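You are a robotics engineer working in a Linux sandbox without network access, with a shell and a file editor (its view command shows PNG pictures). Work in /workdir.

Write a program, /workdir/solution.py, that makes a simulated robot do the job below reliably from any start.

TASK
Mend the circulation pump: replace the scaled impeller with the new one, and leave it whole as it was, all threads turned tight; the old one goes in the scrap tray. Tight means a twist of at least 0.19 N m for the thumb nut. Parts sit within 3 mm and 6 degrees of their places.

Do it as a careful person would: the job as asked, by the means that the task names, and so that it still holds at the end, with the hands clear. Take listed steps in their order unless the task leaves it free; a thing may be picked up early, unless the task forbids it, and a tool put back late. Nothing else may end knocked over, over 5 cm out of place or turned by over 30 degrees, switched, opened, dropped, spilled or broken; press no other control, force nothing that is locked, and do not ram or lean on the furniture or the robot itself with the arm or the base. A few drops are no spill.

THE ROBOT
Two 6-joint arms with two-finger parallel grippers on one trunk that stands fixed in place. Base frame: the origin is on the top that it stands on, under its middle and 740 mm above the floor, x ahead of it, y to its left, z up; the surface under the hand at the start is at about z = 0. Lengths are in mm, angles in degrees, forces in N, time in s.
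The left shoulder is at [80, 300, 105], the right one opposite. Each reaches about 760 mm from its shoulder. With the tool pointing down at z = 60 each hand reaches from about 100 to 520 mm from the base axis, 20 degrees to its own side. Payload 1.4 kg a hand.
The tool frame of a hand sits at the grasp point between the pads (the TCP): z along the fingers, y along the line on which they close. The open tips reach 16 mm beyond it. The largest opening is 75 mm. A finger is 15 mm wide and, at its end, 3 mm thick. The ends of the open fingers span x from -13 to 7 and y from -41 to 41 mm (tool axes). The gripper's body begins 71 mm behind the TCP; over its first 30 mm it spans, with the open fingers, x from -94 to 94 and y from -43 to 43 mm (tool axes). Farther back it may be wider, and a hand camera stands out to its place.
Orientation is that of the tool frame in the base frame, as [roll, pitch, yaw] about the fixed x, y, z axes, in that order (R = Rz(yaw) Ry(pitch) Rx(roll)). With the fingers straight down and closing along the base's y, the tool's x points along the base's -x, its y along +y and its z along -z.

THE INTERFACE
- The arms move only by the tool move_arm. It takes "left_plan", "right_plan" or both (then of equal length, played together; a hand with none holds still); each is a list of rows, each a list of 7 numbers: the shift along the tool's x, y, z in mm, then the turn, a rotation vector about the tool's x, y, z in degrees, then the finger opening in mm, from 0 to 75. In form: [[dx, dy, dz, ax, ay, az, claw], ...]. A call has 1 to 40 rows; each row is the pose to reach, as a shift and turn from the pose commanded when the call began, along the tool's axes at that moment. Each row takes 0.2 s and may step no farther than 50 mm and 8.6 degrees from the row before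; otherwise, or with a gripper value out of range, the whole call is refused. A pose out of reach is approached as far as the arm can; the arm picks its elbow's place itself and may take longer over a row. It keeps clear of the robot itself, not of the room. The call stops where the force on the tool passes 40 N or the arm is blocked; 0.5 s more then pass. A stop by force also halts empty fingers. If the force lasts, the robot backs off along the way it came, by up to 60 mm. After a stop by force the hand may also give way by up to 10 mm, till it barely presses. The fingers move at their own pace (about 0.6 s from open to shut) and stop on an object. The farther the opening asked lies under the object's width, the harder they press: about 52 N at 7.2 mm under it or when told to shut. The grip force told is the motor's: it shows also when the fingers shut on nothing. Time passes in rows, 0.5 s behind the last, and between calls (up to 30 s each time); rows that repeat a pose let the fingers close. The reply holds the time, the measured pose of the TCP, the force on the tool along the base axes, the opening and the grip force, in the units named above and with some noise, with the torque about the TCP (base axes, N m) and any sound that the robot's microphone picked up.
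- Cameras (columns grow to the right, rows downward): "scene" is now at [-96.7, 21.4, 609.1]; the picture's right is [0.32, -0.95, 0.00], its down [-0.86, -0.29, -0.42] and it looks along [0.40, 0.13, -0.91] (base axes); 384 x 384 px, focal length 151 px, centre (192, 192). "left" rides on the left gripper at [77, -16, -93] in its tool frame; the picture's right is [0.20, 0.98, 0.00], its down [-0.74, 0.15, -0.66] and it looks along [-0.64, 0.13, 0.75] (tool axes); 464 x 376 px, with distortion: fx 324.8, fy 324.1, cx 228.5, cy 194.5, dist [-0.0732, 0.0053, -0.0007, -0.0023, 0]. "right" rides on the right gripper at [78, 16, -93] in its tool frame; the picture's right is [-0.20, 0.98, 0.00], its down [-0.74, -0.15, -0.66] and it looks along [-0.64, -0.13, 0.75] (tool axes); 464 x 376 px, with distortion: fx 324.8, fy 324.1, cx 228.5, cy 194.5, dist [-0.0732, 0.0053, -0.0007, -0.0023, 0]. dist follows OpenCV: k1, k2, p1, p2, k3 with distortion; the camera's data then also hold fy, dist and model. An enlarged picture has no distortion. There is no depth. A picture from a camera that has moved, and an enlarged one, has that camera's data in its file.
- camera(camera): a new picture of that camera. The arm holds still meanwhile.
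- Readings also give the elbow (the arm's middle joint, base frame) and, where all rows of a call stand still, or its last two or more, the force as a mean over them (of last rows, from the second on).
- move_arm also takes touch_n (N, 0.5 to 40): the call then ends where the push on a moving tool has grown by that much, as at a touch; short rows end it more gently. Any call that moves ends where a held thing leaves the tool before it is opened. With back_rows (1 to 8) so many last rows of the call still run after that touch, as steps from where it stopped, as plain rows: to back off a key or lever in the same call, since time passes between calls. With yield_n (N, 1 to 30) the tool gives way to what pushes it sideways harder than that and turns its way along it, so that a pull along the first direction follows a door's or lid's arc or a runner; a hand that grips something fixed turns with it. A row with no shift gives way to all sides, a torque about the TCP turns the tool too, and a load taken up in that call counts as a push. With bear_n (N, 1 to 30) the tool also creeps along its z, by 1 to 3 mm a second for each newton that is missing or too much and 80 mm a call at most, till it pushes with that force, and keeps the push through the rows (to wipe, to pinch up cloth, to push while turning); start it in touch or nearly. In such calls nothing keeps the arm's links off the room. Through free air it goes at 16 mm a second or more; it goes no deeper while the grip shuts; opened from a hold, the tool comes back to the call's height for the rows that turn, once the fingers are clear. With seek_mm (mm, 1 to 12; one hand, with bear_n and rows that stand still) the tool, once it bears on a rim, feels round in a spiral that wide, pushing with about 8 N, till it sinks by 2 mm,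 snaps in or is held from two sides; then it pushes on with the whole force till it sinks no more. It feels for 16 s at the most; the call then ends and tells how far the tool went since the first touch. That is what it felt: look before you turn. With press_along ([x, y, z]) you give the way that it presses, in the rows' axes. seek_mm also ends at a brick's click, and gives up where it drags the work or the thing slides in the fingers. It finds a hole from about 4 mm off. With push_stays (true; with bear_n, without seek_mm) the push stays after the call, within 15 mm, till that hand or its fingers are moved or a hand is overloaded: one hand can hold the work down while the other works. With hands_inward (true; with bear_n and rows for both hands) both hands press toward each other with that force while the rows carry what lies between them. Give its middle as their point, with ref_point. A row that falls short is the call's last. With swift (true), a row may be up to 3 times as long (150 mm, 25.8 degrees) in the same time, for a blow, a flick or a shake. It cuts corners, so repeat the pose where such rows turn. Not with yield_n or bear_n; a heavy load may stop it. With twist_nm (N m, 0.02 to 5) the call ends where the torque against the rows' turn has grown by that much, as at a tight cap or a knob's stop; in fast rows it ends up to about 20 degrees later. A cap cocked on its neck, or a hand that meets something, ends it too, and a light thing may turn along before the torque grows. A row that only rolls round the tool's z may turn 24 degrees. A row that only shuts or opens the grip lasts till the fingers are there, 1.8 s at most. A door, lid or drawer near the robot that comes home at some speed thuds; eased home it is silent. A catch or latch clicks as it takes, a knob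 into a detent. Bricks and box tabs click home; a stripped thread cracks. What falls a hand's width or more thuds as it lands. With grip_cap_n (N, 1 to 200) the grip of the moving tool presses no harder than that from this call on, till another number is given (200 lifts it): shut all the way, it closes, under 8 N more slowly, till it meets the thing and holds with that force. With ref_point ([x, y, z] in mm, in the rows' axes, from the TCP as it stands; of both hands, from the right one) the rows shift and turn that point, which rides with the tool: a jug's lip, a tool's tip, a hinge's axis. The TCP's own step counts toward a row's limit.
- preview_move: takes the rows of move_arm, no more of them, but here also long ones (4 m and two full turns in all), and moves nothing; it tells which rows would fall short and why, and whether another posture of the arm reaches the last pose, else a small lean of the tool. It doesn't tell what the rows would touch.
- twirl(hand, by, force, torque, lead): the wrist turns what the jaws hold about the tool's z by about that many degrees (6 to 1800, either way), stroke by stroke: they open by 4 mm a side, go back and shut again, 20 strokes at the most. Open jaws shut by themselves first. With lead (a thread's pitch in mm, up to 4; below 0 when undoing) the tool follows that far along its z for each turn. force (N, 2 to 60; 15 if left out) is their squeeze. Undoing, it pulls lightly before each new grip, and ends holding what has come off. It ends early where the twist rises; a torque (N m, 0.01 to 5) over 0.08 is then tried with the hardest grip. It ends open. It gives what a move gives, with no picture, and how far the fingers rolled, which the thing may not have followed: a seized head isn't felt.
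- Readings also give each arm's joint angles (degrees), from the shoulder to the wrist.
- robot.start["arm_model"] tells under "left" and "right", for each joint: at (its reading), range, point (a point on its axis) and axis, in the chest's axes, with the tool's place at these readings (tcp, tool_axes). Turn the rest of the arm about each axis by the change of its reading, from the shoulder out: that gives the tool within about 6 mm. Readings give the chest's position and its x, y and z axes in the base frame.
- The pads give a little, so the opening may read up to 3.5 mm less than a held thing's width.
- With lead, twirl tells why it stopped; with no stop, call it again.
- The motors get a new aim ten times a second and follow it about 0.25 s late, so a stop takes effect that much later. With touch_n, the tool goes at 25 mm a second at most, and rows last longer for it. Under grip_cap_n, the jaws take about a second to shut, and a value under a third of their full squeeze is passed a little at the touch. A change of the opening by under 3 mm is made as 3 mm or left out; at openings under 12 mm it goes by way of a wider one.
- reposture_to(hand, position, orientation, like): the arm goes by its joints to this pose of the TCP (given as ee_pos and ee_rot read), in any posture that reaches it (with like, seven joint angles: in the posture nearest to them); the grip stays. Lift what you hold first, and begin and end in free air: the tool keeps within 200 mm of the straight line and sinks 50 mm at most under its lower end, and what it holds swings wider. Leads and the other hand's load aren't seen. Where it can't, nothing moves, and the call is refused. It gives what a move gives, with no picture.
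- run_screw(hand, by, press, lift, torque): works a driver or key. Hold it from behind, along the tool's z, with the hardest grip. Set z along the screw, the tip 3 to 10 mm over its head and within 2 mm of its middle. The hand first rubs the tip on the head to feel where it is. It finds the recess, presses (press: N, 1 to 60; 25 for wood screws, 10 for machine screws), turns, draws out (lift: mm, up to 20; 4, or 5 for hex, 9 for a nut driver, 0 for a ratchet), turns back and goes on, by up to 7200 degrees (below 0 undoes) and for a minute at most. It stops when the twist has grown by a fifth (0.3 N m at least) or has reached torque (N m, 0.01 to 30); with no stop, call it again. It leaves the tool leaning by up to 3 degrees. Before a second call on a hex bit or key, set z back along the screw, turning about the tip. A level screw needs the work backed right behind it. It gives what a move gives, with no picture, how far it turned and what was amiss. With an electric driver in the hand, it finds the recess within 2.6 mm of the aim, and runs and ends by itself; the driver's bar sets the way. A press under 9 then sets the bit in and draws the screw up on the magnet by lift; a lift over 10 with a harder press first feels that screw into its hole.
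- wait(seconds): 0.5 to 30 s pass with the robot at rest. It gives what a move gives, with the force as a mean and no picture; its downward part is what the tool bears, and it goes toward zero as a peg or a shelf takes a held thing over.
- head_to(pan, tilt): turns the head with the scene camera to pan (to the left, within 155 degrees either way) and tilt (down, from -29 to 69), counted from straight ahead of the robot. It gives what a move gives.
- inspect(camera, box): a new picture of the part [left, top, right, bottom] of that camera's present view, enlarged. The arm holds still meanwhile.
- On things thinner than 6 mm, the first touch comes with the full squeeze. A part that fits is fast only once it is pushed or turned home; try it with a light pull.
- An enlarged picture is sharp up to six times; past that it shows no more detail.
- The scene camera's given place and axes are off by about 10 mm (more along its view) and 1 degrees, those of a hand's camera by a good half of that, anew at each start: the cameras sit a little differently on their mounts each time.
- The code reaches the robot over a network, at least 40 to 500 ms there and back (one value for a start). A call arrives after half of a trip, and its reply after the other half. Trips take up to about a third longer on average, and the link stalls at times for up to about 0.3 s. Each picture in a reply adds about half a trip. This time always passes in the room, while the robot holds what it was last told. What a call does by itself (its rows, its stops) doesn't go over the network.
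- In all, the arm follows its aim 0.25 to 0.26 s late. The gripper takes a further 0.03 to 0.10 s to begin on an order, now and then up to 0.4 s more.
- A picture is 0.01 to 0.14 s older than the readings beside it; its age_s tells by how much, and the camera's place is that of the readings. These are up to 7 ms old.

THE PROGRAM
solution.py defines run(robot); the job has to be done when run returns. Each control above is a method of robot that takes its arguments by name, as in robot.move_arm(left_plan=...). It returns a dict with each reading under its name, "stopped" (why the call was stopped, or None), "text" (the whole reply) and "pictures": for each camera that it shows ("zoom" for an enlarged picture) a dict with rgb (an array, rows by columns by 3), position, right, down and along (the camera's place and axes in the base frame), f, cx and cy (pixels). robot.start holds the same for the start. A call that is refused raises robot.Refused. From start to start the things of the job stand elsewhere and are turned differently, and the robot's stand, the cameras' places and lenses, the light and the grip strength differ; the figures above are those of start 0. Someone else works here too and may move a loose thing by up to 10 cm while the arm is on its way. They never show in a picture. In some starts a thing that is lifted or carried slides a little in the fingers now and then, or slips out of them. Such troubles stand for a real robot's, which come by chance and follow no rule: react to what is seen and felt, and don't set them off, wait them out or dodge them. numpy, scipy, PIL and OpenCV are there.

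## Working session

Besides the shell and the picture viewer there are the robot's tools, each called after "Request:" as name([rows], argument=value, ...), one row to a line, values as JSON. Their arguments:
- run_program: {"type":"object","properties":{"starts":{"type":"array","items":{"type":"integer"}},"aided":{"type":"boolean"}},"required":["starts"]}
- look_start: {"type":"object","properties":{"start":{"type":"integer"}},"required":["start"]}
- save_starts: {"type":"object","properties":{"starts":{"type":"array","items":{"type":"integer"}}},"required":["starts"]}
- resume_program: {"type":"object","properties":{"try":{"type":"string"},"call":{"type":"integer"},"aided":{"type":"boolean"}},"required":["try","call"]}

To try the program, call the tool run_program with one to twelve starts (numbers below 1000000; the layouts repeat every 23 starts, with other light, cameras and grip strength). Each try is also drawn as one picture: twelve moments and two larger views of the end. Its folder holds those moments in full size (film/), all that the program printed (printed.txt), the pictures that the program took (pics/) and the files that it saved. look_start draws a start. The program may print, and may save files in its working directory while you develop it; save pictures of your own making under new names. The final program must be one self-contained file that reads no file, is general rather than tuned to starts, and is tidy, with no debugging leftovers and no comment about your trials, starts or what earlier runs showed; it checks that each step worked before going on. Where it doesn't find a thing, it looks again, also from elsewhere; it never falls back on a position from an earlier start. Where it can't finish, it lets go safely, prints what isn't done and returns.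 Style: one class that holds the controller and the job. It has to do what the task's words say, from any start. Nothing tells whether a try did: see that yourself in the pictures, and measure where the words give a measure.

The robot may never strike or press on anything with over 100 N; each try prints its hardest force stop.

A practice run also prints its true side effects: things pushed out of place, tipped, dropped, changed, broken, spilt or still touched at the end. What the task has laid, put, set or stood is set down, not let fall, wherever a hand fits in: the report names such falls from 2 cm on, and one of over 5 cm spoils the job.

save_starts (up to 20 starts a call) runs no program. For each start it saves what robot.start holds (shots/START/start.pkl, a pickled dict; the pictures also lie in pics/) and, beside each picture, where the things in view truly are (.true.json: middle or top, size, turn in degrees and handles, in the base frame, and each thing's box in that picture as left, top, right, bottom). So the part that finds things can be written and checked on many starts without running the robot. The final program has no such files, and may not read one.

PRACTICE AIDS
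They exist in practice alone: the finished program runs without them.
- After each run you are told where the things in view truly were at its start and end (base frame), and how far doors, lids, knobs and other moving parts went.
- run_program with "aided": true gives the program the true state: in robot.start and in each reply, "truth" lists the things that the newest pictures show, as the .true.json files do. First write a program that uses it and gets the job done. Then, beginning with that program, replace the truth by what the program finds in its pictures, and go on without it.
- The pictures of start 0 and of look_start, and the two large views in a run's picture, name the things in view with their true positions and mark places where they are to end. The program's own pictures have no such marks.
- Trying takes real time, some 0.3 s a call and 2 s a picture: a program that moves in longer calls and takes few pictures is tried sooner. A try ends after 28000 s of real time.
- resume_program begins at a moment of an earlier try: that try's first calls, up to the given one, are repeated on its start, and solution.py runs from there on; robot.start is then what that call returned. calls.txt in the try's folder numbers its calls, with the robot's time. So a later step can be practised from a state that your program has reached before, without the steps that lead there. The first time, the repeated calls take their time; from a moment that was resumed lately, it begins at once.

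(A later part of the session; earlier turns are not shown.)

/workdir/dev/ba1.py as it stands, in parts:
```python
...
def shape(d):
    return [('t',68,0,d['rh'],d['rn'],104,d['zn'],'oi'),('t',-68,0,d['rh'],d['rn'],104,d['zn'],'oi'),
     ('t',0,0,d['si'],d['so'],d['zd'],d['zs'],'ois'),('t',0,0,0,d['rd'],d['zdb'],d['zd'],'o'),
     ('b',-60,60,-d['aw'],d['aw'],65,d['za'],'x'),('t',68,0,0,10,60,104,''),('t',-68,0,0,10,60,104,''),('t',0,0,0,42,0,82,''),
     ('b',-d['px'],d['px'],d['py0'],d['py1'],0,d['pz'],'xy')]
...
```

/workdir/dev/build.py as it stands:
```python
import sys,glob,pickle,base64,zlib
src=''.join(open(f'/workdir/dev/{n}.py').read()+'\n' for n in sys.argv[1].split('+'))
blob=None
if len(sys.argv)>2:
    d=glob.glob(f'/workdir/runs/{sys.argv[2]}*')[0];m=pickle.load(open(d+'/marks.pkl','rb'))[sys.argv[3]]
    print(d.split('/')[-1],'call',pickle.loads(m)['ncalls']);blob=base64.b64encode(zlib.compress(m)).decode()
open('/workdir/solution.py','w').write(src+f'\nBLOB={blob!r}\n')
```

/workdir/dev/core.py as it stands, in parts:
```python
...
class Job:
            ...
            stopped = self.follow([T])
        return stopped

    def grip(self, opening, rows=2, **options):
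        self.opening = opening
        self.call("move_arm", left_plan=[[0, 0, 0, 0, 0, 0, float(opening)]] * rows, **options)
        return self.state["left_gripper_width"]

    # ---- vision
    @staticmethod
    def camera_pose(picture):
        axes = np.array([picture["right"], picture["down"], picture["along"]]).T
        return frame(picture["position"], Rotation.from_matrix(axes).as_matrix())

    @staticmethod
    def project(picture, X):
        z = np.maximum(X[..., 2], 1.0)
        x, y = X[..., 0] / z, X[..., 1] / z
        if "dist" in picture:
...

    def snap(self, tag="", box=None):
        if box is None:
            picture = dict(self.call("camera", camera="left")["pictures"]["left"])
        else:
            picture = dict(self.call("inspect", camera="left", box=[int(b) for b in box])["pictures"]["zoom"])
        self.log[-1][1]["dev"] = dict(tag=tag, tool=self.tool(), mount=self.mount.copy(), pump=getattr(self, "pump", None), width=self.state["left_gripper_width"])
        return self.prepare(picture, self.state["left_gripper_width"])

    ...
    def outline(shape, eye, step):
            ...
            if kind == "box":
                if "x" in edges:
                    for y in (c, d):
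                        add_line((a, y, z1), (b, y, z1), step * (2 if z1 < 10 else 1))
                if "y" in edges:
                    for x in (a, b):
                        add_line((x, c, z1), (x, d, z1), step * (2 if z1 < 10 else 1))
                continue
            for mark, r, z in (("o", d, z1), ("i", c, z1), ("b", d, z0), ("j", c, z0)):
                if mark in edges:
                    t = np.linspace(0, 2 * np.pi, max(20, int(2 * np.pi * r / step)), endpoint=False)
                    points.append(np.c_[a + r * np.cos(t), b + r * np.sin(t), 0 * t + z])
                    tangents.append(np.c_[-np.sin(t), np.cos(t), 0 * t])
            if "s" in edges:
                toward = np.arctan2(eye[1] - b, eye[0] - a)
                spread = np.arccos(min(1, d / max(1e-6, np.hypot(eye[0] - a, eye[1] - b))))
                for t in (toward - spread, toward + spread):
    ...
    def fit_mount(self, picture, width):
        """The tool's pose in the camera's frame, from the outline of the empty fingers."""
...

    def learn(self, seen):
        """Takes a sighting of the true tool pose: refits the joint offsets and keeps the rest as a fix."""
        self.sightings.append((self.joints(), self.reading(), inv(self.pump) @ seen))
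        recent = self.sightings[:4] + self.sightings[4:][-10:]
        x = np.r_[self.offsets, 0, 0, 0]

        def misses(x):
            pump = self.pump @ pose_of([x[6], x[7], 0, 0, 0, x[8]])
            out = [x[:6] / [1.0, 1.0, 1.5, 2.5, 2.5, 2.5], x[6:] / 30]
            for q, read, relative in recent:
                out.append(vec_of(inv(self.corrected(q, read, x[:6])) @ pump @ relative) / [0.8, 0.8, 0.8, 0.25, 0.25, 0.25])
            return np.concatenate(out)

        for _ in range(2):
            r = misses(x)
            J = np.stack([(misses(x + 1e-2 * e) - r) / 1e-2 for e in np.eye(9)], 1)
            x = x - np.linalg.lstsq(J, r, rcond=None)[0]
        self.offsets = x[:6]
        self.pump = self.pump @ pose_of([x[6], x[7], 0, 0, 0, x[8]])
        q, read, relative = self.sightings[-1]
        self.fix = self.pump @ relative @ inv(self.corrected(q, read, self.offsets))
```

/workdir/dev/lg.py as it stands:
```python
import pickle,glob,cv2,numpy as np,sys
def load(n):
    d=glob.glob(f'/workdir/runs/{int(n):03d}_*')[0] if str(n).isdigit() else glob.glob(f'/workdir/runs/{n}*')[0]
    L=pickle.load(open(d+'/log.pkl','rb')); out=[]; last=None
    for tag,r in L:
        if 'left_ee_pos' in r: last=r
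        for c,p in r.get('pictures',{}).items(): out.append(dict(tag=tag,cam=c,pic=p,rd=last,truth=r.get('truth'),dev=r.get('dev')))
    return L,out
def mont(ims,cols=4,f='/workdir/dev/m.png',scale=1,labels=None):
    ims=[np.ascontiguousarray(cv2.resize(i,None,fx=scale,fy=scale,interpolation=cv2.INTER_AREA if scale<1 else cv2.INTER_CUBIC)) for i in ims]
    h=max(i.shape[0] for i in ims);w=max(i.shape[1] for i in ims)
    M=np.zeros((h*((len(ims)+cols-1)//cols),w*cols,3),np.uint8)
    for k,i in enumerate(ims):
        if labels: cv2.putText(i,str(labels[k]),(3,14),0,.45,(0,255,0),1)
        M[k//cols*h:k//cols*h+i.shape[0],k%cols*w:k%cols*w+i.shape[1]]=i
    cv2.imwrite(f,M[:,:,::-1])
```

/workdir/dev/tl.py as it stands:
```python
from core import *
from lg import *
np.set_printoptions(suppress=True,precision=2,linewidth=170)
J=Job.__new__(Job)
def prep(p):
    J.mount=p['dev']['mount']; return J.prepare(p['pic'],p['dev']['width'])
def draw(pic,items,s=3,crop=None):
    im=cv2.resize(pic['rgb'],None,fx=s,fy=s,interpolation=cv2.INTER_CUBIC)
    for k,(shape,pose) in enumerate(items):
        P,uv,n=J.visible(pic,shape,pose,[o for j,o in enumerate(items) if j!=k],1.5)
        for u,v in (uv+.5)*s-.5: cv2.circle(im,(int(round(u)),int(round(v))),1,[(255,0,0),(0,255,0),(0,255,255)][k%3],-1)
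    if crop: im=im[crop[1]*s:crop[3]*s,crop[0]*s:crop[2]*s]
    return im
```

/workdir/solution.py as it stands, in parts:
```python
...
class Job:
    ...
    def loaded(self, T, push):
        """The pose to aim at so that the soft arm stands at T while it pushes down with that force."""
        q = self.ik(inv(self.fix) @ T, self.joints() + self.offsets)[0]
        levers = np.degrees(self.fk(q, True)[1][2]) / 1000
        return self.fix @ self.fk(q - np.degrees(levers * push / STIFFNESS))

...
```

```bash
cd /workdir/dev; cat ../runs/013_start9/printed.txt | cut -c1-220
```

```text
  spot [  2.23 -11.52   0.12  -0.01  -0.02   0.  ] 0.03 [ 1.52  1.22  2.97  0.99  1.   10.  ] [307.6 407.7   4.1   0.   -0.  166. ]
  spot [-0.8   4.23 -0.45 -0.13 -0.11 -0.  ] 0.17 [1.   0.66 1.77 0.9  0.96 2.  ] [307.4 403.5   3.7   0.2  -0.2 166. ]
  spot [-1.93  2.94 -0.53  0.23  0.12  0.  ] 0.16 [0.75 0.55 1.16 0.82 0.92 2.  ] [308.5 400.1   3.1   0.    0.1 166. ]
grip 248.7 [307.  399.1  22.9] F [0.2, 0.4, 0.6] M [-0.03, -0.04, 0.03] w 19.6 0.2 q [-22.  13. 114.  51.  90.   3.]  
lifted 252.5 [305.3 397.5 157.1] F [0.3, 0.0, -2.1] M [-0.03, -0.05, 0.01] w 19.6 0.1 q [-22.   1.  95.  74.  90.   3.]  
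   truth [('nut0', [346.0, 318.0, 12.0], 166.0, 0)]
grasp [ -1.43  -0.44  19.79 171.12  55.62  -0.21]
  held [-0.8  -0.9   0.67  0.23 -1.14  0.  ] 0.19 [0.77 0.84 1.47 1.95 2.23 3.  ]
  pump over [ 0.09 -0.2   0.95 -0.27  0.16  0.01] 0.75 [0.09 0.05 0.17 0.05 0.07 0.05]
  rel [ 66.43   1.93 136.73   0.8    0.16 -57.06] F [-0.8, 1.9, -1.1]
z 119
  held [-2.5   2.58 -0.13 -0.08  5.78  0.02] 0.43 [0.62 0.63 1.21 2.07 1.13 3.  ]
  pump nut0119 [-0.93  0.36 -0.92  0.28 -0.08 -0.29] 0.69 [0.1  0.05 0.16 0.05 0.09 0.06]
  rel [ 69.09  -0.12 118.58  -0.42  -0.05 -56.66] F [-2.2, 1.6, -0.6]
  held [-3.54  1.97 -0.64  3.66  1.97  0.  ] 0.31 [0.66 0.68 1.26 1.56 0.92 3.  ]
  pump nut0119 [-0.54  0.28  0.84 -0.1  -0.02  0.36] 0.67 [0.1  0.05 0.16 0.05 0.08 0.06]
  rel [ 68.75  -0.99 118.07  -0.01  -0.04 -57.31] F [0.2, -0.7, 0.3]
   truth [('nut0', [346.0, 318.0, 12.0], 166.0, 0)]
z 115
  held [-4.15  1.09 -0.7   3.82  1.68  0.01] 0.38 [0.66 0.69 1.23 1.66 0.85 3.  ]
  pump nut0115 [ 0.2   0.19  0.03 -0.27 -0.18  0.23] 0.71 [0.11 0.05 0.17 0.05 0.08 0.06]
  rel [ 67.78  -0.98 114.72   0.05   0.24 -57.34] F [0.5, -0.7, 0.5]
  held [-0.88  5.61 -3.27  1.24 -0.03 -0.01] 0.44 [0.3  0.33 0.63 0.73 0.88 3.  ]
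  pump nut0115 [ 0.13 -0.2  -0.14  0.04  0.1  -0.08] 0.66 [0.1  0.05 0.17 0.05 0.08 0.06]
  rel [ 67.33   0.19 115.38   0.01  -0.2  -56.95] F [-1.1, 0.1, -0.4]
   truth [('nut0', [346.0, 318.0, 12.0], 166.0, 0)]
z 112
  held [-3.84  1.7  -0.91  3.98  0.82  0.01] 0.37 [0.69 0.67 1.22 1.63 0.84 3.  ]
  pump nut0112 [ 0.23 -0.33 -0.44  0.44  0.13 -0.57] 0.7 [0.1  0.05 0.14 0.05 0.08 0.05]
  rel [ 67.27   0.35 114.09  -0.56  -0.45 -56.08] F [0.5, -1.1, 1.1]
   truth [('nut0', [346.0, 318.0, 12.0], 166.0, 0)]
z 109
  held [-5.15  0.29  2.2   0.93  2.77  0.  ] 0.35 [0.67 0.7  1.2  1.71 0.96 3.  ]
  pump nut0109 [ 0.58  0.01 -0.25 -0.02 -0.05 -0.24] 0.73 [0.1  0.05 0.15 0.05 0.09 0.06]
  rel [ 67.51  -0.3  109.88  -0.5   -0.18 -56.25] F [1.5, -0.8, 0.1]
   truth [('nut0', [346.0, 318.0, 12.0], 166.0, 0)]
z 107
  held [-5.21 -0.22  2.08  3.01 -0.18  0.  ] 0.31 [0.76 0.77 1.3  1.56 0.89 3.  ]
  pump nut0107 [ 0.1  -0.01  0.19 -0.14 -0.07  0.19] 0.69 [0.1  0.05 0.15 0.05 0.09 0.06]
  rel [ 67.98   0.06 107.25  -0.08  -0.1  -56.63] F [1.4, 0.2, 1.3]
   truth [('nut0', [346.0, 318.0, 12.0], 166.0, 0)]
z 105
  held [-5.09 -0.27  1.41  2.59 -4.23 -0.06] 0.5 [0.82 0.77 1.38 2.05 1.66 3.  ]
  pump nut0105 [-0.13 -0.05 -0.31  0.02  0.07  0.06] 0.73 [0.1  0.05 0.16 0.05 0.09 0.06]
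  rel [ 68.24   0.28 107.44  -0.06  -0.16 -56.59] F [0.6, 0.5, -0.2]
   truth [('nut0', [346.0, 318.0, 12.0], 166.0, 0)]
grasp [ -1.43  -0.44  19.79 171.12  55.62  -0.21]
checkpoint placed 134 290.8
stroke 0 295.1 [ 68.03   1.59 127.  ] -104.7 [-0.5, 2.2, -1.7] [0.03, 0.04, 0.0] 19.6 0.1 [346.0, 318.0, 12.0] 166.0 0 -101.0 [] None
stroke 1 302.5 [ 68.38   0.77 124.35] -104.4 [0.6, -1.2, 0.8] [-0.01, 0.01, 0.06] 22.5 0.0 [346.0, 318.0, 12.0] 166.0 0 -101.0 [] None
stroke 2 310.0 [ 68.58   0.71 123.94] -104.5 [0.6, -1.8, 1.0] [0.03, 0.02, 0.03] 22.5 0.1 [346.0, 318.0, 12.0] 166.0 0 -101.0 [] None
stroke 3 317.4 [ 69.26   2.06 123.84] -104.6 [0.1, -2.0, 1.5] [0.05, 0.03, 0.03] 22.5 0.0 [346.0, 318.0, 12.0] 166.0 0 -101.0 [] None
stroke 4 324.8 [ 68.45   1.45 124.11] -105.0 [0.0, -1.7, 0.7] [0.02, 0.01, 0.02] 22.5 0.1 [346.0, 318.0, 12.0] 166.0 0 -101.0 [] None
stroke 5 332.4 [ 68.73   0.94 122.64] -104.3 [1.6, -1.5, 1.3] [0.05, -0.01, 0.02] 22.5 0.1 [346.0, 318.0, 12.0] 166.0 0 -101.0 [] None
stroke 6 339.9 [ 67.9   -0.06 121.44] -104.8 [-0.1, 0.8, -0.9] [-0.04, -0.03, -0.01] 22.5 0.0 [346.0, 318.0, 12.0] 166.0 0 -101.0 [] None
stroke 7 347.4 [ 68.45   1.88 121.43] -104.7 [1.7, -2.3, 0.5] [0.03, 0.01, -0.01] 22.5 0.0 [346.0, 318.0, 12.0] 166.0 0 -101.0 [] None
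stroke 8 355.0 [ 68.01   1.57 120.93] -104.9 [-1.8, 2.2, -1.4] [-0.02, -0.02, 0.04] 22.5 0.1 [346.0, 318.0, 12.0] 166.0 0 -101.0 [] None
checkpoint down 162 360.0
grip 361.5 [ 69.79  -1.18 120.73] 110.2 [1.7, -0.7, 0.3] [0.05, 0.01, 0.0] 11.6 0.1 [346.0, 318.0, 12.0] 166.0 0 -101.0 [] None
s 109 363.3 [ 69.67  -2.25 122.05] 104.5 [-0.9, 0.0, -1.3] [0.01, 0.0, 0.02] 11.6 0.0 [346.0, 318.0, 12.0] 166.0 0 -101.0 [] None
s 103 365.2 [ 69.36  -2.51 120.78] 98.1 [-1.9, 1.0, -0.8] [0.01, -0.03, 0.04] 11.6 0.0 [346.0, 318.0, 12.0] 166.0 0 -101.0 [] None
s 97 367.0 [ 69.62  -2.01 121.89] 92.3 [-0.6, 0.9, -1.2] [0.04, 0.01, 0.02] 11.6 0.1 [346.0, 318.0, 12.0] 166.0 0 -101.0 [] None
s 91 368.9 [ 69.03  -1.26 120.29] 85.9 [-2.1, 1.6, -0.6] [0.02, -0.02, 0.02] 11.6 0.0 [346.0, 318.0, 12.0] 166.0 0 -101.0 [] None
s 85 370.8 [ 69.23  -0.85 120.9 ] 80.4 [-1.5, 2.1, -1.3] [0.01, -0.02, 0.05] 11.6 0.0 [346.0, 318.0, 12.0] 166.0 0 -101.0 [] None
s 79 372.6 [ 68.77  -0.83 121.59] 74.5 [-0.9, 1.0, -1.0] [-0.02, 0.03, 0.04] 11.6 0.0 [346.0, 318.0, 12.0] 166.0 0 -101.0 [] None
s 73 374.5 [ 68.47   0.75 121.92] 68.5 [1.1, -1.1, 0.3] [0.0, 0.01, 0.05] 11.6 0.0 [346.0, 318.0, 12.0] 166.0 0 -101.0 [] None
s 67 376.4 [ 68.63  -1.11 122.1 ] 63.2 [-1.3, 0.9, -0.8] [0.03, -0.02, 0.03] 11.6 0.0 [346.0, 318.0, 12.0] 166.0 0 -101.0 [] None
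s 61 378.1 [ 68.09  -0.86 121.02] 57.5 [-0.7, 0.6, -1.5] [-0.04, -0.02, 0.02] 11.6 0.1 [346.0, 318.0, 12.0] 166.0 0 -101.0 [] None
s 55 380.0 [ 69.01   0.15 121.46] 51.8 [1.9, -0.4, 0.9] [0.03, 0.01, -0.01] 11.6 0.1 [346.0, 318.0, 12.0] 166.0 0 -101.0 [] None
s 49 381.7 [ 67.69   0.11 121.96] 46.4 [-1.8, 1.8, -0.9] [-0.01, -0.01, 0.02] 11.6 0.0 [346.0, 318.0, 12.0] 166.0 0 -101.0 [] None
s 43 383.6 [ 68.55  -0.54 121.5 ] 41.2 [-1.4, 2.2, -1.6] [-0.03, 0.0, 0.04] 11.6 0.1 [346.0, 318.0, 12.0] 166.0 0 -101.0 [] None
s 37 385.4 [ 68.26  -2.25 121.85] 35.7 [-1.5, 1.4, -0.7] [-0.02, 0.0, 0.04] 11.6 0.0 [346.0, 318.0, 12.0] 166.0 0 -101.0 [] None
s 31 387.2 [ 66.94  -1.67 121.22] 30.5 [1.6, 0.0, 1.1] [0.01, -0.03, 0.03] 11.6 0.1 [346.0, 318.0, 12.0] 166.0 0 -101.0 [] None
s 25 389.0 [ 67.94  -1.58 120.95] 25.1 [-1.2, 1.8, -0.9] [0.03, -0.04, 0.04] 11.6 0.1 [346.0, 318.0, 12.0] 166.0 0 -101.0 [] None
s 19 390.9 [ 67.73  -0.95 121.03] 19.7 [-3.3, 2.9, -2.5] [-0.01, 0.05, 0.04] 11.6 0.1 [346.0, 318.0, 12.0] 166.0 0 -101.0 [] None
s 13 392.8 [ 67.89  -0.95 121.98] 14.4 [0.6, -0.4, -0.3] [0.02, 0.04, 0.01] 11.6 0.0 [346.0, 318.0, 12.0] 166.0 0 -101.0 [] None
s 7 394.7 [ 67.29  -1.61 121.82] 9.1 [-2.1, 2.7, -2.4] [0.01, -0.06, 0.08] 11.6 0.1 [346.0, 318.0, 12.0] 166.0 0 -101.0 [] None
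s 1 396.5 [ 67.58  -1.2  121.69] 3.8 [0.5, -1.9, 0.1] [0.06, -0.02, -0.01] 11.6 0.1 [346.0, 318.0, 12.0] 166.0 0 -101.0 [] None
s -5 398.5 [ 66.74  -0.1  121.68] -1.7 [-0.2, -0.4, 0.8] [0.04, 0.01, 0.03] 11.6 0.1 [346.0, 318.0, 12.0] 166.0 0 -101.0 [] None
s -11 400.3 [ 68.14  -1.   121.27] -6.7 [3.6, -2.4, 2.0] [0.02, 0.02, 0.02] 11.6 0.1 [346.0, 318.0, 12.0] 166.0 0 -101.0 [] None
s -17 402.2 [ 67.1   -0.84 120.19] -12.1 [-3.3, 4.0, -1.6] [-0.01, -0.03, 0.03] 11.6 0.0 [346.0, 318.0, 12.0] 166.0 0 -101.0 [] None
s -23 404.0 [ 67.71   0.24 119.92] -17.4 [2.0, -3.2, 0.5] [0.04, 0.0, 0.01] 11.6 0.0 [346.0, 318.0, 12.0] 166.0 0 -101.0 [] None
s -29 405.8 [ 68.93   1.06 119.95] -22.7 [0.8, -1.3, -0.1] [-0.02, -0.02, 0.05] 11.6 0.1 [346.0, 318.0, 12.0] 166.0 0 -101.0 [] None
s -35 407.8 [ 67.92   1.25 120.  ] -28.3 [0.3, -1.8, 1.0] [-0.01, 0.04, 0.02] 11.6 0.1 [346.0, 318.0, 12.0] 166.0 0 -101.0 [] None
s -41 409.7 [ 68.87   0.64 120.21] -33.3 [1.2, -2.8, 0.4] [0.02, 0.03, 0.03] 11.6 0.1 [346.0, 318.0, 12.0] 166.0 0 -101.0 [] None
s -47 411.6 [ 68.54   1.62 120.29] -38.9 [1.5, -1.5, 0.4] [0.0, 0.01, 0.02] 11.6 0.1 [346.0, 318.0, 12.0] 166.0 0 -101.0 [] None
s -53 413.5 [ 67.68   1.04 120.97] -44.4 [2.6, -4.9, 1.5] [0.05, -0.02, 0.05] 11.6 0.1 [346.0, 318.0, 12.0] 166.0 0 -101.0 [] None
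s -59 415.4 [ 69.06   2.47 121.05] -50.0 [0.5, -1.3, 0.7] [0.01, 0.0, 0.01] 11.6 0.1 [346.0, 318.0, 12.0] 166.0 0 -101.0 [] None
s -65 417.2 [ 68.03   1.18 120.3 ] -55.6 [0.8, -1.3, 0.1] [0.04, 0.02, -0.05] 11.6 0.0 [346.0, 318.0, 12.0] 166.0 0 -101.0 [] None
s -71 419.1 [ 67.64   0.24 119.86] -61.1 [-1.2, 1.0, -0.1] [-0.03, 0.01, 0.07] 11.6 0.0 [346.0, 318.0, 12.0] 166.0 0 -101.0 [] None
s -77 421.1 [ 67.47   1.35 119.33] -67.0 [1.7, -1.7, 0.1] [0.01, 0.0, 0.06] 11.6 0.0 [346.0, 318.0, 12.0] 166.0 0 -101.0 [] None
s -83 423.0 [ 67.47   0.44 119.96] -72.4 [1.0, -1.8, 0.5] [0.03, 0.06, 0.04] 11.6 0.1 [346.0, 318.0, 12.0] 166.0 0 -101.0 [] None
s -89 424.9 [ 68.27   1.68 120.  ] -78.1 [0.5, -1.8, -0.8] [0.0, -0.04, 0.0] 11.6 0.0 [346.0, 318.0, 12.0] 166.0 0 -101.0 [] None
s -95 426.7 [ 68.14   0.81 120.61] -84.2 [2.0, -2.2, 0.2] [0.02, 0.0, 0.02] 11.6 0.1 [346.0, 318.0, 12.0] 166.0 0 -101.0 [] None
s -101 428.5 [ 69.09   1.72 121.04] -90.2 [1.8, -2.1, 1.6] [0.01, -0.04, 0.03] 11.6 0.0 [346.0, 318.0, 12.0] 166.0 0 -101.0 [] None
s -107 430.3 [ 68.24   0.81 120.96] -96.5 [1.8, -1.8, 1.0] [0.03, 0.02, -0.02] 11.6 0.1 [346.0, 318.0, 12.0] 166.0 0 -101.0 [] None
s -113 432.2 [ 68.85   0.72 120.78] -102.6 [-0.4, 0.7, -0.6] [0.04, 0.02, 0.02] 11.6 0.0 [346.0, 318.0, 12.0] 166.0 0 -101.0 [] None
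```

```bash
cd /workdir/dev
python3 - <<'E'
from tl import *
L,P=load(9)
for p in P:
    if p['cam'] in('zoom','scene'): print(p['tag'],{k:(v if k!='rgb' else v.shape) for k,v in p['pic'].items()})
st=pickle.load(open('../shots/9/start.pkl','rb'));print(st['arm_model']['left']['range'],st['arm_model']['right']['range'])
for i in range(23):
    s=pickle.load(open(f'../shots/{i}/start.pkl','rb'));print(i,s['left_ee_pos'],s['left_ee_rot'],s['right_ee_pos'],s['right_ee_rot'],s['head pan, tilt'],s['pictures']['scene']['position'],round(s['pictures']['scene']['f']))
E
```

```text
start {'position': array([-87.5,  15. , 615.4]), 'right': array([ 0.2 , -0.98,  0.  ]), 'down': array([-0.85, -0.18, -0.5 ]), 'along': array([ 0.49,  0.1 , -0.87]), 'f': 153.1, 'cx': 192.0, 'cy': 192.0, 'age_s': 0.023, 'rgb': (384, 384, 3)}
('camera', {'camera': 'scene'}) {'position': array([-87.5,  15. , 615.4]), 'right': array([ 0.2 , -0.98,  0.  ]), 'down': array([-0.85, -0.18, -0.5 ]), 'along': array([ 0.49,  0.1 , -0.87]), 'f': 153.1, 'cx': 192.0, 'cy': 192.0, 'age_s': 0.047, 'rgb': (384, 384, 3)}
('inspect', {'camera': 'scene', 'box': [153, 150, 217, 214]}) {'position': array([-87.5,  15. , 615.4]), 'right': array([ 0.2 , -0.98,  0.  ]), 'down': array([-0.85, -0.18, -0.5 ]), 'along': array([ 0.49,  0.1 , -0.87]), 'f': 918.9, 'cx': 234.0, 'cy': 252.0, 'age_s': 0.03, 'rgb': (384, 384, 3)}
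('inspect', {'camera': 'left', 'box': [120, 30, 352, 218]}) {'position': array([200.6, 145.7, 210.5]), 'right': array([ 0.45,  0.89, -0.01]), 'down': array([ 0.66, -0.33,  0.68]), 'along': array([ 0.6 , -0.31, -0.74]), 'f': 630.9, 'cx': 215.6, 'cy': 332.0, 'age_s': 0.052, 'rgb': (380, 464, 3)}
('inspect', {'camera': 'scene', 'box': [153, 150, 217, 214]}) {'position': array([-87.5,  15. , 615.4]), 'right': array([ 0.2 , -0.98,  0.  ]), 'down': array([-0.85, -0.18, -0.5 ]), 'along': array([ 0.49,  0.1 , -0.87]), 'f': 918.9, 'cx': 234.0, 'cy': 252.0, 'age_s': 0.03, 'rgb': (384, 384, 3)}
[[-148.0, 173.0], [-88.0, 118.0], [0.0, 0.0], [2.0, 175.0], [-88.0, 88.0], [2.0, 178.0], [-118.0, 118.0]] [[-148.0, 173.0], [-88.0, 118.0], [0.0, 0.0], [2.0, 175.0], [-88.0, 88.0], [2.0, 178.0], [-118.0, 118.0]]
0 [397.6, 296.9, 122.2] [-179.8, -0.7, -180.0] [302.9, -297.1, 174.2] [179.9, 26.6, -179.5] [18.7, 65.2] [-96.7  21.4 609.1] 151
1 [394.1, 296.7, 141.7] [-179.9, -1.3, 180.0] [307.2, -295.6, 179.9] [179.3, 28.9, -180.0] [7.4, 57.5] [-83.   10.  618.8] 148
2 [396.5, 296.1, 142.9] [-179.7, -0.8, 180.0] [307.3, -299.0, 180.1] [-179.5, 29.0, 180.0] [12.4, 66.8] [-97.2  13.8 607.2] 147
3 [160.4, 536.7, 131.2] [179.3, 0.0, -180.0] [297.8, -243.9, 138.8] [179.9, -0.7, -180.0] [19.2, 56.8] [-85.8  25.8 619.8] 177
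4 [396.7, 296.2, 128.3] [-179.8, -0.7, -180.0] [300.1, -243.0, 292.8] [172.2, 27.6, 178.1] [24.5, 62.5] [-95.8  29.3 612.2] 150
5 [396.4, 296.7, 130.6] [-179.7, -1.0, -179.9] [298.1, -243.3, 292.4] [172.1, 27.2, 178.0] [21.9, 61.5] [-93.1  26.9 613.5] 191
6 [396.3, 296.6, 120.5] [-179.7, -0.9, 179.9] [296.9, -243.8, 126.2] [180.0, -1.1, -180.0] [11.6, 56.3] [-82.5  15.9 620.4] 198
7 [387.4, 220.9, 127.6] [-180.0, -0.8, 180.0] [397.0, -296.3, 124.0] [179.8, -0.8, 180.0] [30.5, 56.9] [-92.6  39.7 619.5] 186
8 [397.5, 296.5, 114.8] [-179.8, -0.7, -179.9] [299.1, -243.1, 292.1] [172.1, 27.3, 178.1] [25.9, 61.7] [-95.4  31.4 613.3] 160
9 [397.3, 296.5, 116.3] [-179.8, -0.7, 179.9] [396.4, -296.8, 121.7] [179.8, -1.6, -180.0] [11.7, 60.1] [-87.5  15.  615.4] 153
10 [394.7, 296.6, 129.9] [-179.8, -1.4, -180.0] [294.3, -244.2, 152.2] [180.0, -1.6, 179.9] [23.2, 56.8] [-87.9  30.9 619.8] 152
11 [396.9, 296.2, 106.7] [-179.7, -0.8, 179.9] [297.3, -243.5, 126.6] [180.0, -1.0, 179.8] [11.8, 63.0] [-91.6  14.3 611.6] 152
12 [397.1, 296.5, 126.5] [-179.7, -0.8, 180.0] [306.8, -297.0, 180.3] [179.7, 28.9, 180.0] [11.7, 58.8] [-85.8  15.4 617.1] 168
13 [397.5, 296.5, 108.5] [-179.8, -0.8, 180.0] [297.2, -243.4, 126.4] [179.9, -1.0, -179.9] [20.6, 55.6] [-85.1  28.1 621.3] 171
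14 [396.7, 297.1, 126.8] [-179.9, -0.9, 180.0] [297.8, -242.8, 126.2] [179.8, -0.8, 179.9] [27.8, 58.7] [-92.9  35.4 617.2] 157
15 [398.0, 296.0, 108.9] [-179.7, -0.7, 179.9] [397.4, -297.0, 124.7] [179.8, -0.7, 179.9] [9.8, 54.1] [-79.4  13.9 623.5] 184
16 [188.8, 623.0, 124.8] [179.3, 0.0, -179.9] [397.1, -296.6, 121.9] [179.8, -1.4, 179.9] [47.2, 60.0] [-109.5   54.5  615.5] 166
17 [398.5, 296.3, 120.7] [-179.7, -0.6, 180.0] [299.5, -243.0, 292.5] [172.2, 27.4, 178.1] [17.3, 65.6] [-96.8  19.8 608.6] 158
18 [397.6, 296.1, 125.6] [-179.6, -0.7, -180.0] [298.0, -243.4, 126.5] [-180.0, -0.8, 179.4] [9.0, 58.3] [-84.4  12.  617.7] 187
19 [398.8, 298.8, 117.5] [179.7, -0.3, -179.9] [298.2, -243.9, 127.2] [179.9, -0.6, 179.8] [28.1, 58.4] [-92.7  36.  617.5] 177
20 [394.6, 296.7, 126.0] [-179.8, -1.1, 179.9] [299.3, -243.0, 127.9] [179.7, -0.2, -180.0] [13.3, 58.4] [-85.6  17.6 617.6] 158
21 [396.5, 296.4, 120.5] [-179.8, -0.9, -179.9] [297.1, -243.4, 125.6] [179.9, -1.1, -179.9] [6.1, 56.5] [-81.6   8.4 620.1] 189
22 [397.7, 297.9, 125.1] [179.8, -0.8, 179.5] [389.0, -220.8, 119.7] [179.8, -0.5, 179.9] [12.1, 52.2] [-77.7  17.7 626.3] 180
```

```bash
cd /workdir/dev; cat > p1.py <<'E'
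"""Replaces the circulation pump's impeller with the left arm.

Everything is located by fitting outlines to pictures: roughly with the scene camera, then closely with the
hand camera. Lengths are in mm, angles in degrees, and poses are 4 x 4 matrices.
"""
from types import SimpleNamespace

import cv2
import numpy as np
from scipy.spatial.transform import Rotation

inv = np.linalg.inv
norm = np.linalg.norm


def rot(v):
    """Rotation matrix of a rotation vector."""
    return cv2.Rodrigues(np.radians(np.asarray(v, float)))[0]


def frame(p=(0, 0, 0), R=None):
    T = np.eye(4)
    T[:3, 3] = p
    if R is not None:
        T[:3, :3] = R
    return T


def turn(x=0, y=0, z=0):
    return frame(R=rot([x, y, z]))


def up(z):
    return frame((0, 0, z))


def pose_of(x):
    """Pose from a shift and a rotation vector."""
    return frame(x[:3], rot(x[3:6]))


def vec_of(T):
    """Shift and rotation vector of a pose."""
    return np.r_[T[:3, 3], np.degrees(Rotation.from_matrix(T[:3, :3]).as_rotvec())]


def apply(T, P):
    return np.asarray(P, float) @ T[:3, :3].T + T[:3, 3]


def wrap(a, period=360):
    return (a + period / 2) % period - period / 2


def yaw_of(T):
    return np.degrees(np.arctan2(-T[0, 1], T[1, 1]))


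def slope_of(T):
    return np.degrees(np.arccos(np.clip(T[2, 2], -1, 1)))


def upright(T, z):
    """The level pose at height z with the place and yaw of T."""
    return frame((T[0, 3], T[1, 3], z)) @ turn(z=yaw_of(T))


def tube(x, y, r_in, r_out, z0, z1, edges=""):
    """Edges that show: o and i the outer and inner one on top, b the outer one below, s the sides."""
    return ("tube", x, y, r_in, r_out, z0, z1, edges)


def box(x0, x1, y0, y1, z0, z1, edges=""):
    """Edges that show: x and y the top ones along these axes."""
    return ("box", x0, x1, y0, y1, z0, z1, edges)


def moved(shape, x, z):
    """A shape, shifted along x and z."""
    return [(kind, a + x, b + x * (kind == "box"), c, d, z0 + z, z1 + z, edges)
            for kind, a, b, c, d, z0, z1, edges in shape]


DOWN = frame(R=np.diag([-1.0, 1.0, -1.0]))
PAD = np.array([-1.0, 0.0, 10.0])
FINGER = np.array([[-37.06, 1.39, -20.86], [-7.4, -0.04, 14.83], [4.68, 0.25, 15.85],
                   [5.65, 2.69, 15.78], [5.78, 7.48, -11.83], [5.91, 13.21, -25.86]])
STIFFNESS = np.array([95.0, 95.0, 95.0, 11.0, 11.0, 11.0])
RAY = np.r_[0:12:0.8, 12:40:2, 40:130:3]

STUD = 68.0
NUT = [tube(0, 0, 3.08, 12.6, 0, 16, "ois")]
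RING = [tube(0, 0, 12.7, 29, 0, 17, "ois")]
IMPELLER = [tube(0, 0, 3.2, 8.08, 9, 28, "ois"), tube(0, 0, 0, 20.8, 0, 8, "b")]
COVER = [tube(0, 0, 11.8, 16.05, 18.9, 47, "ois"), tube(0, 0, 12, 37.85, 0, 18.9, "o"),
         box(-60, -30, -8.4, 8.4, 0, 9.7, "x"), box(30, 60, -8.4, 8.4, 0, 9.7, "x"),
         tube(-STUD, 0, 3.66, 9.86, 0, 19, "ois"), tube(STUD, 0, 3.66, 9.86, 0, 19, "ois")]
BODY = [box(-84.4, 84.4, -54.5, 54.5, 0, 6, "xy"), tube(0, 0, 0, 36, 4, 66), tube(0, 0, 35, 42.8, 60, 67, "o"),
        tube(0, 0, 30.5, 37.9, 66, 82, "oi"), tube(0, 0, 23.1, 31.5, 66, 78.7, "i"), tube(0, 0, 0, 3, 66, 89.5, "os"),
        box(-60, -36, -8, 8, 64, 72.8, "x"), box(36, 60, -8, 8, 64, 72.8, "x"),
        tube(-STUD, 0, 0, 9.85, 64, 82, "os"), tube(-STUD, 0, 0, 2.65, 82, 113, "os"),
        tube(STUD, 0, 0, 9.85, 64, 82, "os"), tube(STUD, 0, 0, 2.65, 82, 113, "os"),
        box(10, 30, 30, 66, 60, 80), box(-20, 20, 30, 50, 20, 55)]


class Job:
    def __init__(self, robot):
        self.robot = robot
        self.state = robot.start
        model = robot.start["arm_model"]["left"]
        chest = np.array(robot.start["chest position"])
        joints = [0, 1, 3, 4, 5, 6]
        self.q_at = np.array(model["at"])[joints]
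        self.limits = np.array(model["range"])[joints]
        self.points = np.array(model["point"])[joints] + chest
        axes = np.array(model["axis"])[joints]
        self.axes = axes / norm(axes, axis=1)[:, None]
        self.home = frame(model["tcp"] + chest, Rotation.from_matrix(np.array(model["tool_axes"]).T).as_matrix())
        self.base = self.points[0, :2]
        self.offsets = np.zeros(6)
        self.command = self.reading()
        self.opening = 75.0
        self.mount = inv(self.camera_pose(robot.start["pictures"]["left"])) @ self.reading()

    # ---- kinematics

    def fk(self, q, jacobian=False):
        T = np.eye(4)
        lines = []
        for point, axis, angle in zip(self.points, self.axes, q - self.q_at):
            lines.append((apply(T, point), T[:3, :3] @ axis))
            R = rot(axis * angle)
            T = T @ frame(point - R @ point, R)
        T = T @ self.home
        if not jacobian:
            return T
        at, along = np.array(lines).transpose(1, 0, 2)
        return T, np.vstack([np.radians(np.cross(along, T[:3, 3] - at)).T, along.T])

    def ik(self, T, q):
        """Joint angles for a pose, and whether they were found."""
        q = q.copy()
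        for _ in range(25):
            F, J = self.fk(q, True)
            error = np.r_[T[:3, 3] - F[:3, 3], np.degrees(cv2.Rodrigues(T[:3, :3] @ F[:3, :3].T)[0][:, 0])]
            if np.abs(error).max() < 0.01:
                return q, True
            step = np.linalg.solve(J.T @ J + 1e-4 * np.eye(6), J.T @ error)
            q += step * min(1, 20 / np.abs(step).max())
        return q, False

    def joints(self):
        return np.array(self.state["left_joint angles"])[[0, 1, 3, 4, 5, 6]]

    def reading(self, hand="left"):
        R = Rotation.from_euler("xyz", self.state[hand + "_ee_rot"], degrees=True).as_matrix()
        return frame(self.state[hand + "_ee_pos"], R)

    def corrected(self, q, read, offsets):
        return self.fk(q + offsets) @ inv(self.fk(q)) @ read

    def tool(self):
        """Where the tool truly is."""
        return self.corrected(self.joints(), self.reading(), self.offsets)

    def azimuth(self, p):
        return np.degrees(np.arctan2(p[1] - self.base[1], p[0] - self.base[0]))

    def radius(self, p):
        return norm(p[:2] - self.base)

    def polar(self, radius, azimuth, z=0):
        a = np.radians(azimuth)
        return np.r_[self.base + radius * np.array([np.cos(a), np.sin(a)]), z]

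    def hand_pose(self, p, spin=0, tilt=0):
        """Pads at p, spun about the vertical and tilted about the closing axis."""
        return frame(p) @ turn(z=self.azimuth(p) + spin) @ turn(y=-tilt) @ DOWN @ frame(-PAD)

    def posture(self, T):
        """True joint angles for a pose, and their least distance from a limit."""
        azimuth = self.azimuth(T[:3, 3])
        q, found = self.ik(T, np.array([-azimuth, 15, 90, 70, 90, wrap(yaw_of(T) - azimuth)]))
        motors = q - self.offsets
        margin = min((motors - self.limits[:, 0]).min(), (self.limits[:, 1] - motors).min(), motors[2] - 20)
        return q, margin if found else -99.0

    def reachable(self, *poses):
        return all(self.posture(T)[1] > 1.5 for T in poses)

    def raised(self, T, z):
        """The pose over T with the pads at height z, leaning outward as far as the reach needs."""
        p = apply(T, PAD)
        outward = turn(z=self.azimuth(p))
        for height in np.r_[z:p[2]:-15]:
            for lean in range(0, 52, 3):
                U = frame((p[0], p[1], height)) @ outward @ turn(y=-lean) @ inv(outward) @ frame(-p) @ T
                if self.reachable(U):
                    return U
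        return T

    def loaded(self, T, push):
        """The pose to aim at so that the soft arm stands at T while it pushes down with that force."""
        q = self.posture(T)[0]
        levers = np.degrees(self.fk(q, True)[1][2]) / 1000
        return self.fk(q - np.degrees(levers * push / STIFFNESS))

    # ---- motion

    def call(self, name, **arguments):
        reply = getattr(self.robot, name)(**arguments)
        if "left_ee_pos" in reply:
            self.state = reply
        return reply

    def follow(self, steps, hold=1, **options):
        """Plays true poses as rows; a number among them is a row that sets the fingers.

        Returns why the arm stopped early, if it did.
        """
        q = self.joints() + self.offsets
        aim, plan = self.command, []
        for step in steps:
            if np.isscalar(step):
                self.opening = step
            else:
                q = self.ik(step, q)[0]
                aim = self.fk(np.clip(q - self.offsets, self.limits[:, 0] + 0.3, self.limits[:, 1] - 0.3))
                last = plan[-1][0] if plan else self.command
                pace = (120, 25) if options.get("swift") else (45, 8)
                plan += [(T, self.opening) for T in self.line(last, aim, *pace)[:-1]]
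            plan.append((aim, self.opening))
        plan += plan[-1:] * hold
        while plan:
            part, plan = plan[:40], plan[40:]
            rows = [[*map(float, vec_of(inv(self.command) @ T)), float(opening)] for T, opening in part]
            reply = self.call("move_arm", left_plan=rows, **options)
            short = any("out of reach" in key for key in reply)
            self.command = self.reading() if reply["stopped"] or short else part[-1][0]
            if reply["stopped"]:
                return reply["stopped"]
        return None

    @staticmethod
    def line(A, B, step=25.0, swing=6.0):
        x = vec_of(inv(A) @ B)
        n = int(max(1, np.ceil(norm(x[:3]) / step), np.ceil(norm(x[3:]) / swing)))
        return [A @ pose_of(x * k / n) for k in range(1, n + 1)]

    def arc(self, A, B, step=35.0):
        """Poses from A to B along which all joints turn evenly."""
        a, b = self.posture(A)[0], self.posture(B)[0]
        path = [self.fk(q) for q in np.linspace(a, b, 13)]
        moves = np.array([vec_of(inv(S) @ T) for S, T in zip(path, path[1:])])
        n = 12 * max(norm(moves[:, :3], axis=1).max() / step, norm(moves[:, 3:], axis=1).max() / 7.5)
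        return [self.fk(q) for q in np.linspace(a, b, int(n) + 2)[1:]]

    def go(self, T, step=25.0, **options):
        return self.follow(self.line(self.tool(), T, step), **options)

    def travel(self, T, height):
        """Goes to a pose up, across with the pads at that height, and down."""
        A = self.tool()
        B, C = self.raised(A, height), self.raised(T, height)
        legs = [(S, E) for S, E in ((A, B), (B, C), (C, T)) if S is not E]
        return self.follow([pose for S, E in legs for pose in self.arc(S, E)])

    def settle(self, T, within=0.6, tries=3, step=10.0):
        """Goes to a pose in free air and works off what friction leaves over."""
        stopped = self.go(T, step)
        for _ in range(tries):
            miss = vec_of(inv(self.tool()) @ T)
            if stopped or (norm(miss[:3]) < within and norm(miss[3:]) < 0.5) or norm(miss[:3]) > 8:
                break
            self.command = self.command @ pose_of(-0.6 * miss)
            stopped = self.follow([T])
        return stopped

E
python3 - <<'E'
s=open('core.py').read()
a=s.index('    # ---- vision');b=s.index('    def learn(')
v=s[a:b].replace('    # ---- vision\n','    # ---- pictures\n\n')
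a=v.index('    def snap(');b=v.index('    @staticmethod\n    def outline')
v=v[:a]+'''    def snap(self):
        """A picture of the hand camera, with the camera's true pose."""
        picture = self.call("camera", camera="left")["pictures"]["left"]
        far = [[5.9, 30, -66], [5.9, 0, -70], [-70, 1.4, -58]]
        outline = np.vstack([FINGER, far]) + [0, self.state["left_gripper_width"] / 2, 0]
        hidden = np.zeros(picture["rgb"].shape[:2], np.uint8)
        for side in (-1, 1):
            for corners in ([0, 1, 2, 3, 4, 7, 8], [4, 5, 6, 7, 8]):
                uv = self.project(picture, apply(self.mount, outline[corners] * [1, side, 1]))
                cv2.fillConvexPoly(hidden, cv2.convexHull(np.round(uv).astype(np.int32)), 1)
        hidden = cv2.dilate(hidden, np.ones((7, 7), np.uint8)) > 0
        return self.prepare(dict(picture, pose=self.tool() @ inv(self.mount)), hidden)

    def overview(self):
        """The bench in the scene camera, joined from enlarged tiles."""
        whole = self.call("camera", camera="scene")["pictures"]["scene"]
        pose = self.camera_pose(whole)
        bench = [(x, y, z) for x, y in ((60, -250), (0, 620), (520, -300), (600, 600)) for z in (0, 100)]
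        uv = self.project(whole, apply(inv(pose), bench))
        size, tile, zoom = len(whole["rgb"]), 96, 4
        counts = np.minimum(np.ceil(np.ptp(uv, axis=0) / tile - 0.25), size // tile).astype(int)
        corner = np.clip((uv.min(0) + uv.max(0) - counts * tile) / 2, 0, size - counts * tile).astype(int)
        rows = []
        for top in corner[1] + tile * np.arange(counts[1]):
            boxes = [[int(left), int(top), int(left + tile), int(top + tile)]
                     for left in corner[0] + tile * np.arange(counts[0])]
            tiles = [self.call("inspect", camera="scene", box=b)["pictures"]["zoom"]["rgb"] for b in boxes]
            rows.append(np.hstack([cv2.resize(t, (tile * zoom, tile * zoom)) for t in tiles]))
        return self.prepare(dict(rgb=np.vstack(rows), pose=pose, f=whole["f"] * zoom,
                                 cx=(whole["cx"] - corner[0]) * zoom, cy=(whole["cy"] - corner[1]) * zoom))

    def prepare(self, picture, hidden=None):
        image = cv2.GaussianBlur(np.sqrt(picture["rgb"].astype(np.float32) + 10) * 16, (0, 0), 0.7)
        hidden = np.zeros(image.shape[:2], bool) if hidden is None else hidden
        return dict(picture, image=image, hidden=hidden, slant=self.slant(image, hidden))

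    @staticmethod
    def slant(image, hidden):
        """At each pixel the cosine and sine of twice the edge's direction, fading where there is no edge."""
        soft = cv2.GaussianBlur(image, (0, 0), 1.2)
        gx, gy = cv2.Sobel(soft, -1, 1, 0) / 8, cv2.Sobel(soft, -1, 0, 1) / 8
        xx, xy, yy = (gx * gx).sum(2), (gx * gy).sum(2), (gy * gy).sum(2)
        return (np.stack([xx - yy, 2 * xy]) / (xx + yy + 16) * ~hidden).astype(np.float32)

    # ---- outline fitting

'''+v[b:]
v=v.replace(', ("b", d, z0), ("j", c, z0))',', ("b", d, z0))')
open('p2.py','w').write(v)
E
cat > dbg.py <<'E'

import pickle, base64, zlib, time
np.set_printoptions(suppress=True, precision=2, linewidth=170)
class Dbg(Job):
    def __init__(self, robot):
        self.log, self.marks, self.ncalls, self.truth = [], {}, 0, {}
        self.note(robot.start, "start")
        super().__init__(robot)
    def note(self, r, tag):
        k = 0
        for t in r.get("truth", ()):
            n = t["name"]
            if n == "thumb nut": n = "nut%d" % k; k += 1
            self.truth[n] = t
        self.log.append((tag, {k: v for k, v in r.items() if k != "text"}))
    def call(self, name, **a):
        r = super().call(name, **a); self.ncalls += 1
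        self.note(r, (name, {k: (v[-1] if k.endswith("plan") else v) for k, v in a.items()}))
        odd = [k[:150] + ('' if v is True or v is None else ' ' + str(v)[:100]) for k, v in r.items() if not k.startswith(("left_", "right_", "chest", "head", "left joints", "right joints", "stopped")) and k not in ("t", "text", "pictures", "truth", "arm_model")]
        if name != 'preview_move' and (r.get("stopped") or odd): print("   !", self.ncalls, r.get("t"), str(r.get("stopped"))[:150], odd)
        return r
    def snap(self):
        p = super().snap()
        self.log[-1][1]["dev"] = dict(tag=self.ncalls, tool=self.tool(), mount=self.mount.copy(), pump=getattr(self, "pump", None), width=self.state["left_gripper_width"], grasp=getattr(self, "grasp", None))
        return p
    def overview(self):
        p = super().overview()
        for _, r in self.log[-16:]:
            if "zoom" in r.get("pictures", {}): r["pictures"] = {}
        self.log.append(("overview", dict(pictures=dict(overview={k: p[k] for k in ("rgb", "pose", "f", "cx", "cy")}), truth=list(self.truth.values()))))
        return p
    def checkpoint(self, name):
        state = {k: v for k, v in self.__dict__.items() if k not in ("robot", "log", "marks")}
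        state["state"] = {k: v for k, v in self.state.items() if k not in ("pictures", "arm_model")}
        self.marks[name] = pickle.dumps(state)
        print("== checkpoint", name, self.ncalls, self.state["t"])
    @classmethod
    def resume(cls, robot, blob):
        self = cls.__new__(cls)
        self.__dict__.update(pickle.loads(zlib.decompress(base64.b64decode(blob))))
        self.robot, self.log, self.marks = robot, [], {}
        return self
    def save(self):
        pickle.dump(self.log, open("log.pkl", "wb")); pickle.dump(self.marks, open("marks.pkl", "wb"))
E
cat > e9.py <<'E'
def run(robot):
    j=Dbg(robot); t0=time.time()
    try:
        j.travel(j.hand_pose(j.polar(280,90,160)),165)
        T,share,d=j.fit_mount(j.snap(),75); print('mount',vec_of(T@inv(j.mount)),round(share,2)); j.mount=T
        j.overview()
        t=j.truth['pump cover']; j.pump=frame([*t['centre'][:2],0])@turn(z=t['yaw']); c=j.pump[:3,3]
        j.travel(j.raised(j.hand_pose(j.polar(j.radius(c)-30,j.azimuth(c),100)),165),165); j.snap()
        c=np.array(j.truth['new impeller']['centre'])
        j.travel(j.raised(j.hand_pose(j.polar(j.radius(c)-55,j.azimuth(c),20)),110),165); j.snap()
        c=np.array(j.truth['scrap tray']['centre'])
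        j.travel(j.raised(j.hand_pose(j.polar(j.radius(c)-90,j.azimuth(c),20)),165),165); j.snap()
        print('clock',t0,time.time())
    finally: j.save()
E
python3 build.py p1+p2+dbg+e9; python3 -c "
import sys;sys.path.insert(0,'..')
from solution import *
class R: start=pickle.load(open('../shots/9/start.pkl','rb'))
j=Job(R)
for a,b in (((450,0),(200,0)),((200,-80),(560,30)),((300,90),(380,-40)),((130,0),(400,20))):
    A=j.raised(j.hand_pose(j.polar(*a,20)),165);B=j.raised(j.hand_pose(j.polar(*b,20),60),165)
    print(slope_of(A@DOWN),slope_of(B@DOWN),np.array([apply(T,PAD)[2] for T in [A]+j.arc(A,B)]).round())
"
```

```text
18.000000000000007 3.0000000000000444 [165. 174. 180. 185. 188. 188. 186. 181. 174. 165.]
3.0000000000000444 32.99999999999999 [165. 167. 169. 171. 173. 174. 175. 177. 178. 179. 179. 180. 180. 181. 181. 181. 181. 181. 180. 180. 179. 179. 178. 177. 176. 175. 174. 173. 171. 170. 168. 167. 165.]
3.0000000000000444 8.999999999999984 [165. 165. 165. 165. 165. 165. 165. 165. 164. 164. 164. 164. 164. 164. 164. 164. 164. 164. 164. 164. 165. 165. 165. 165. 165.]
8.999999999999984 8.999999999999984 [165. 175. 183. 189. 193. 195. 195. 193. 189. 183. 175. 165.]
```

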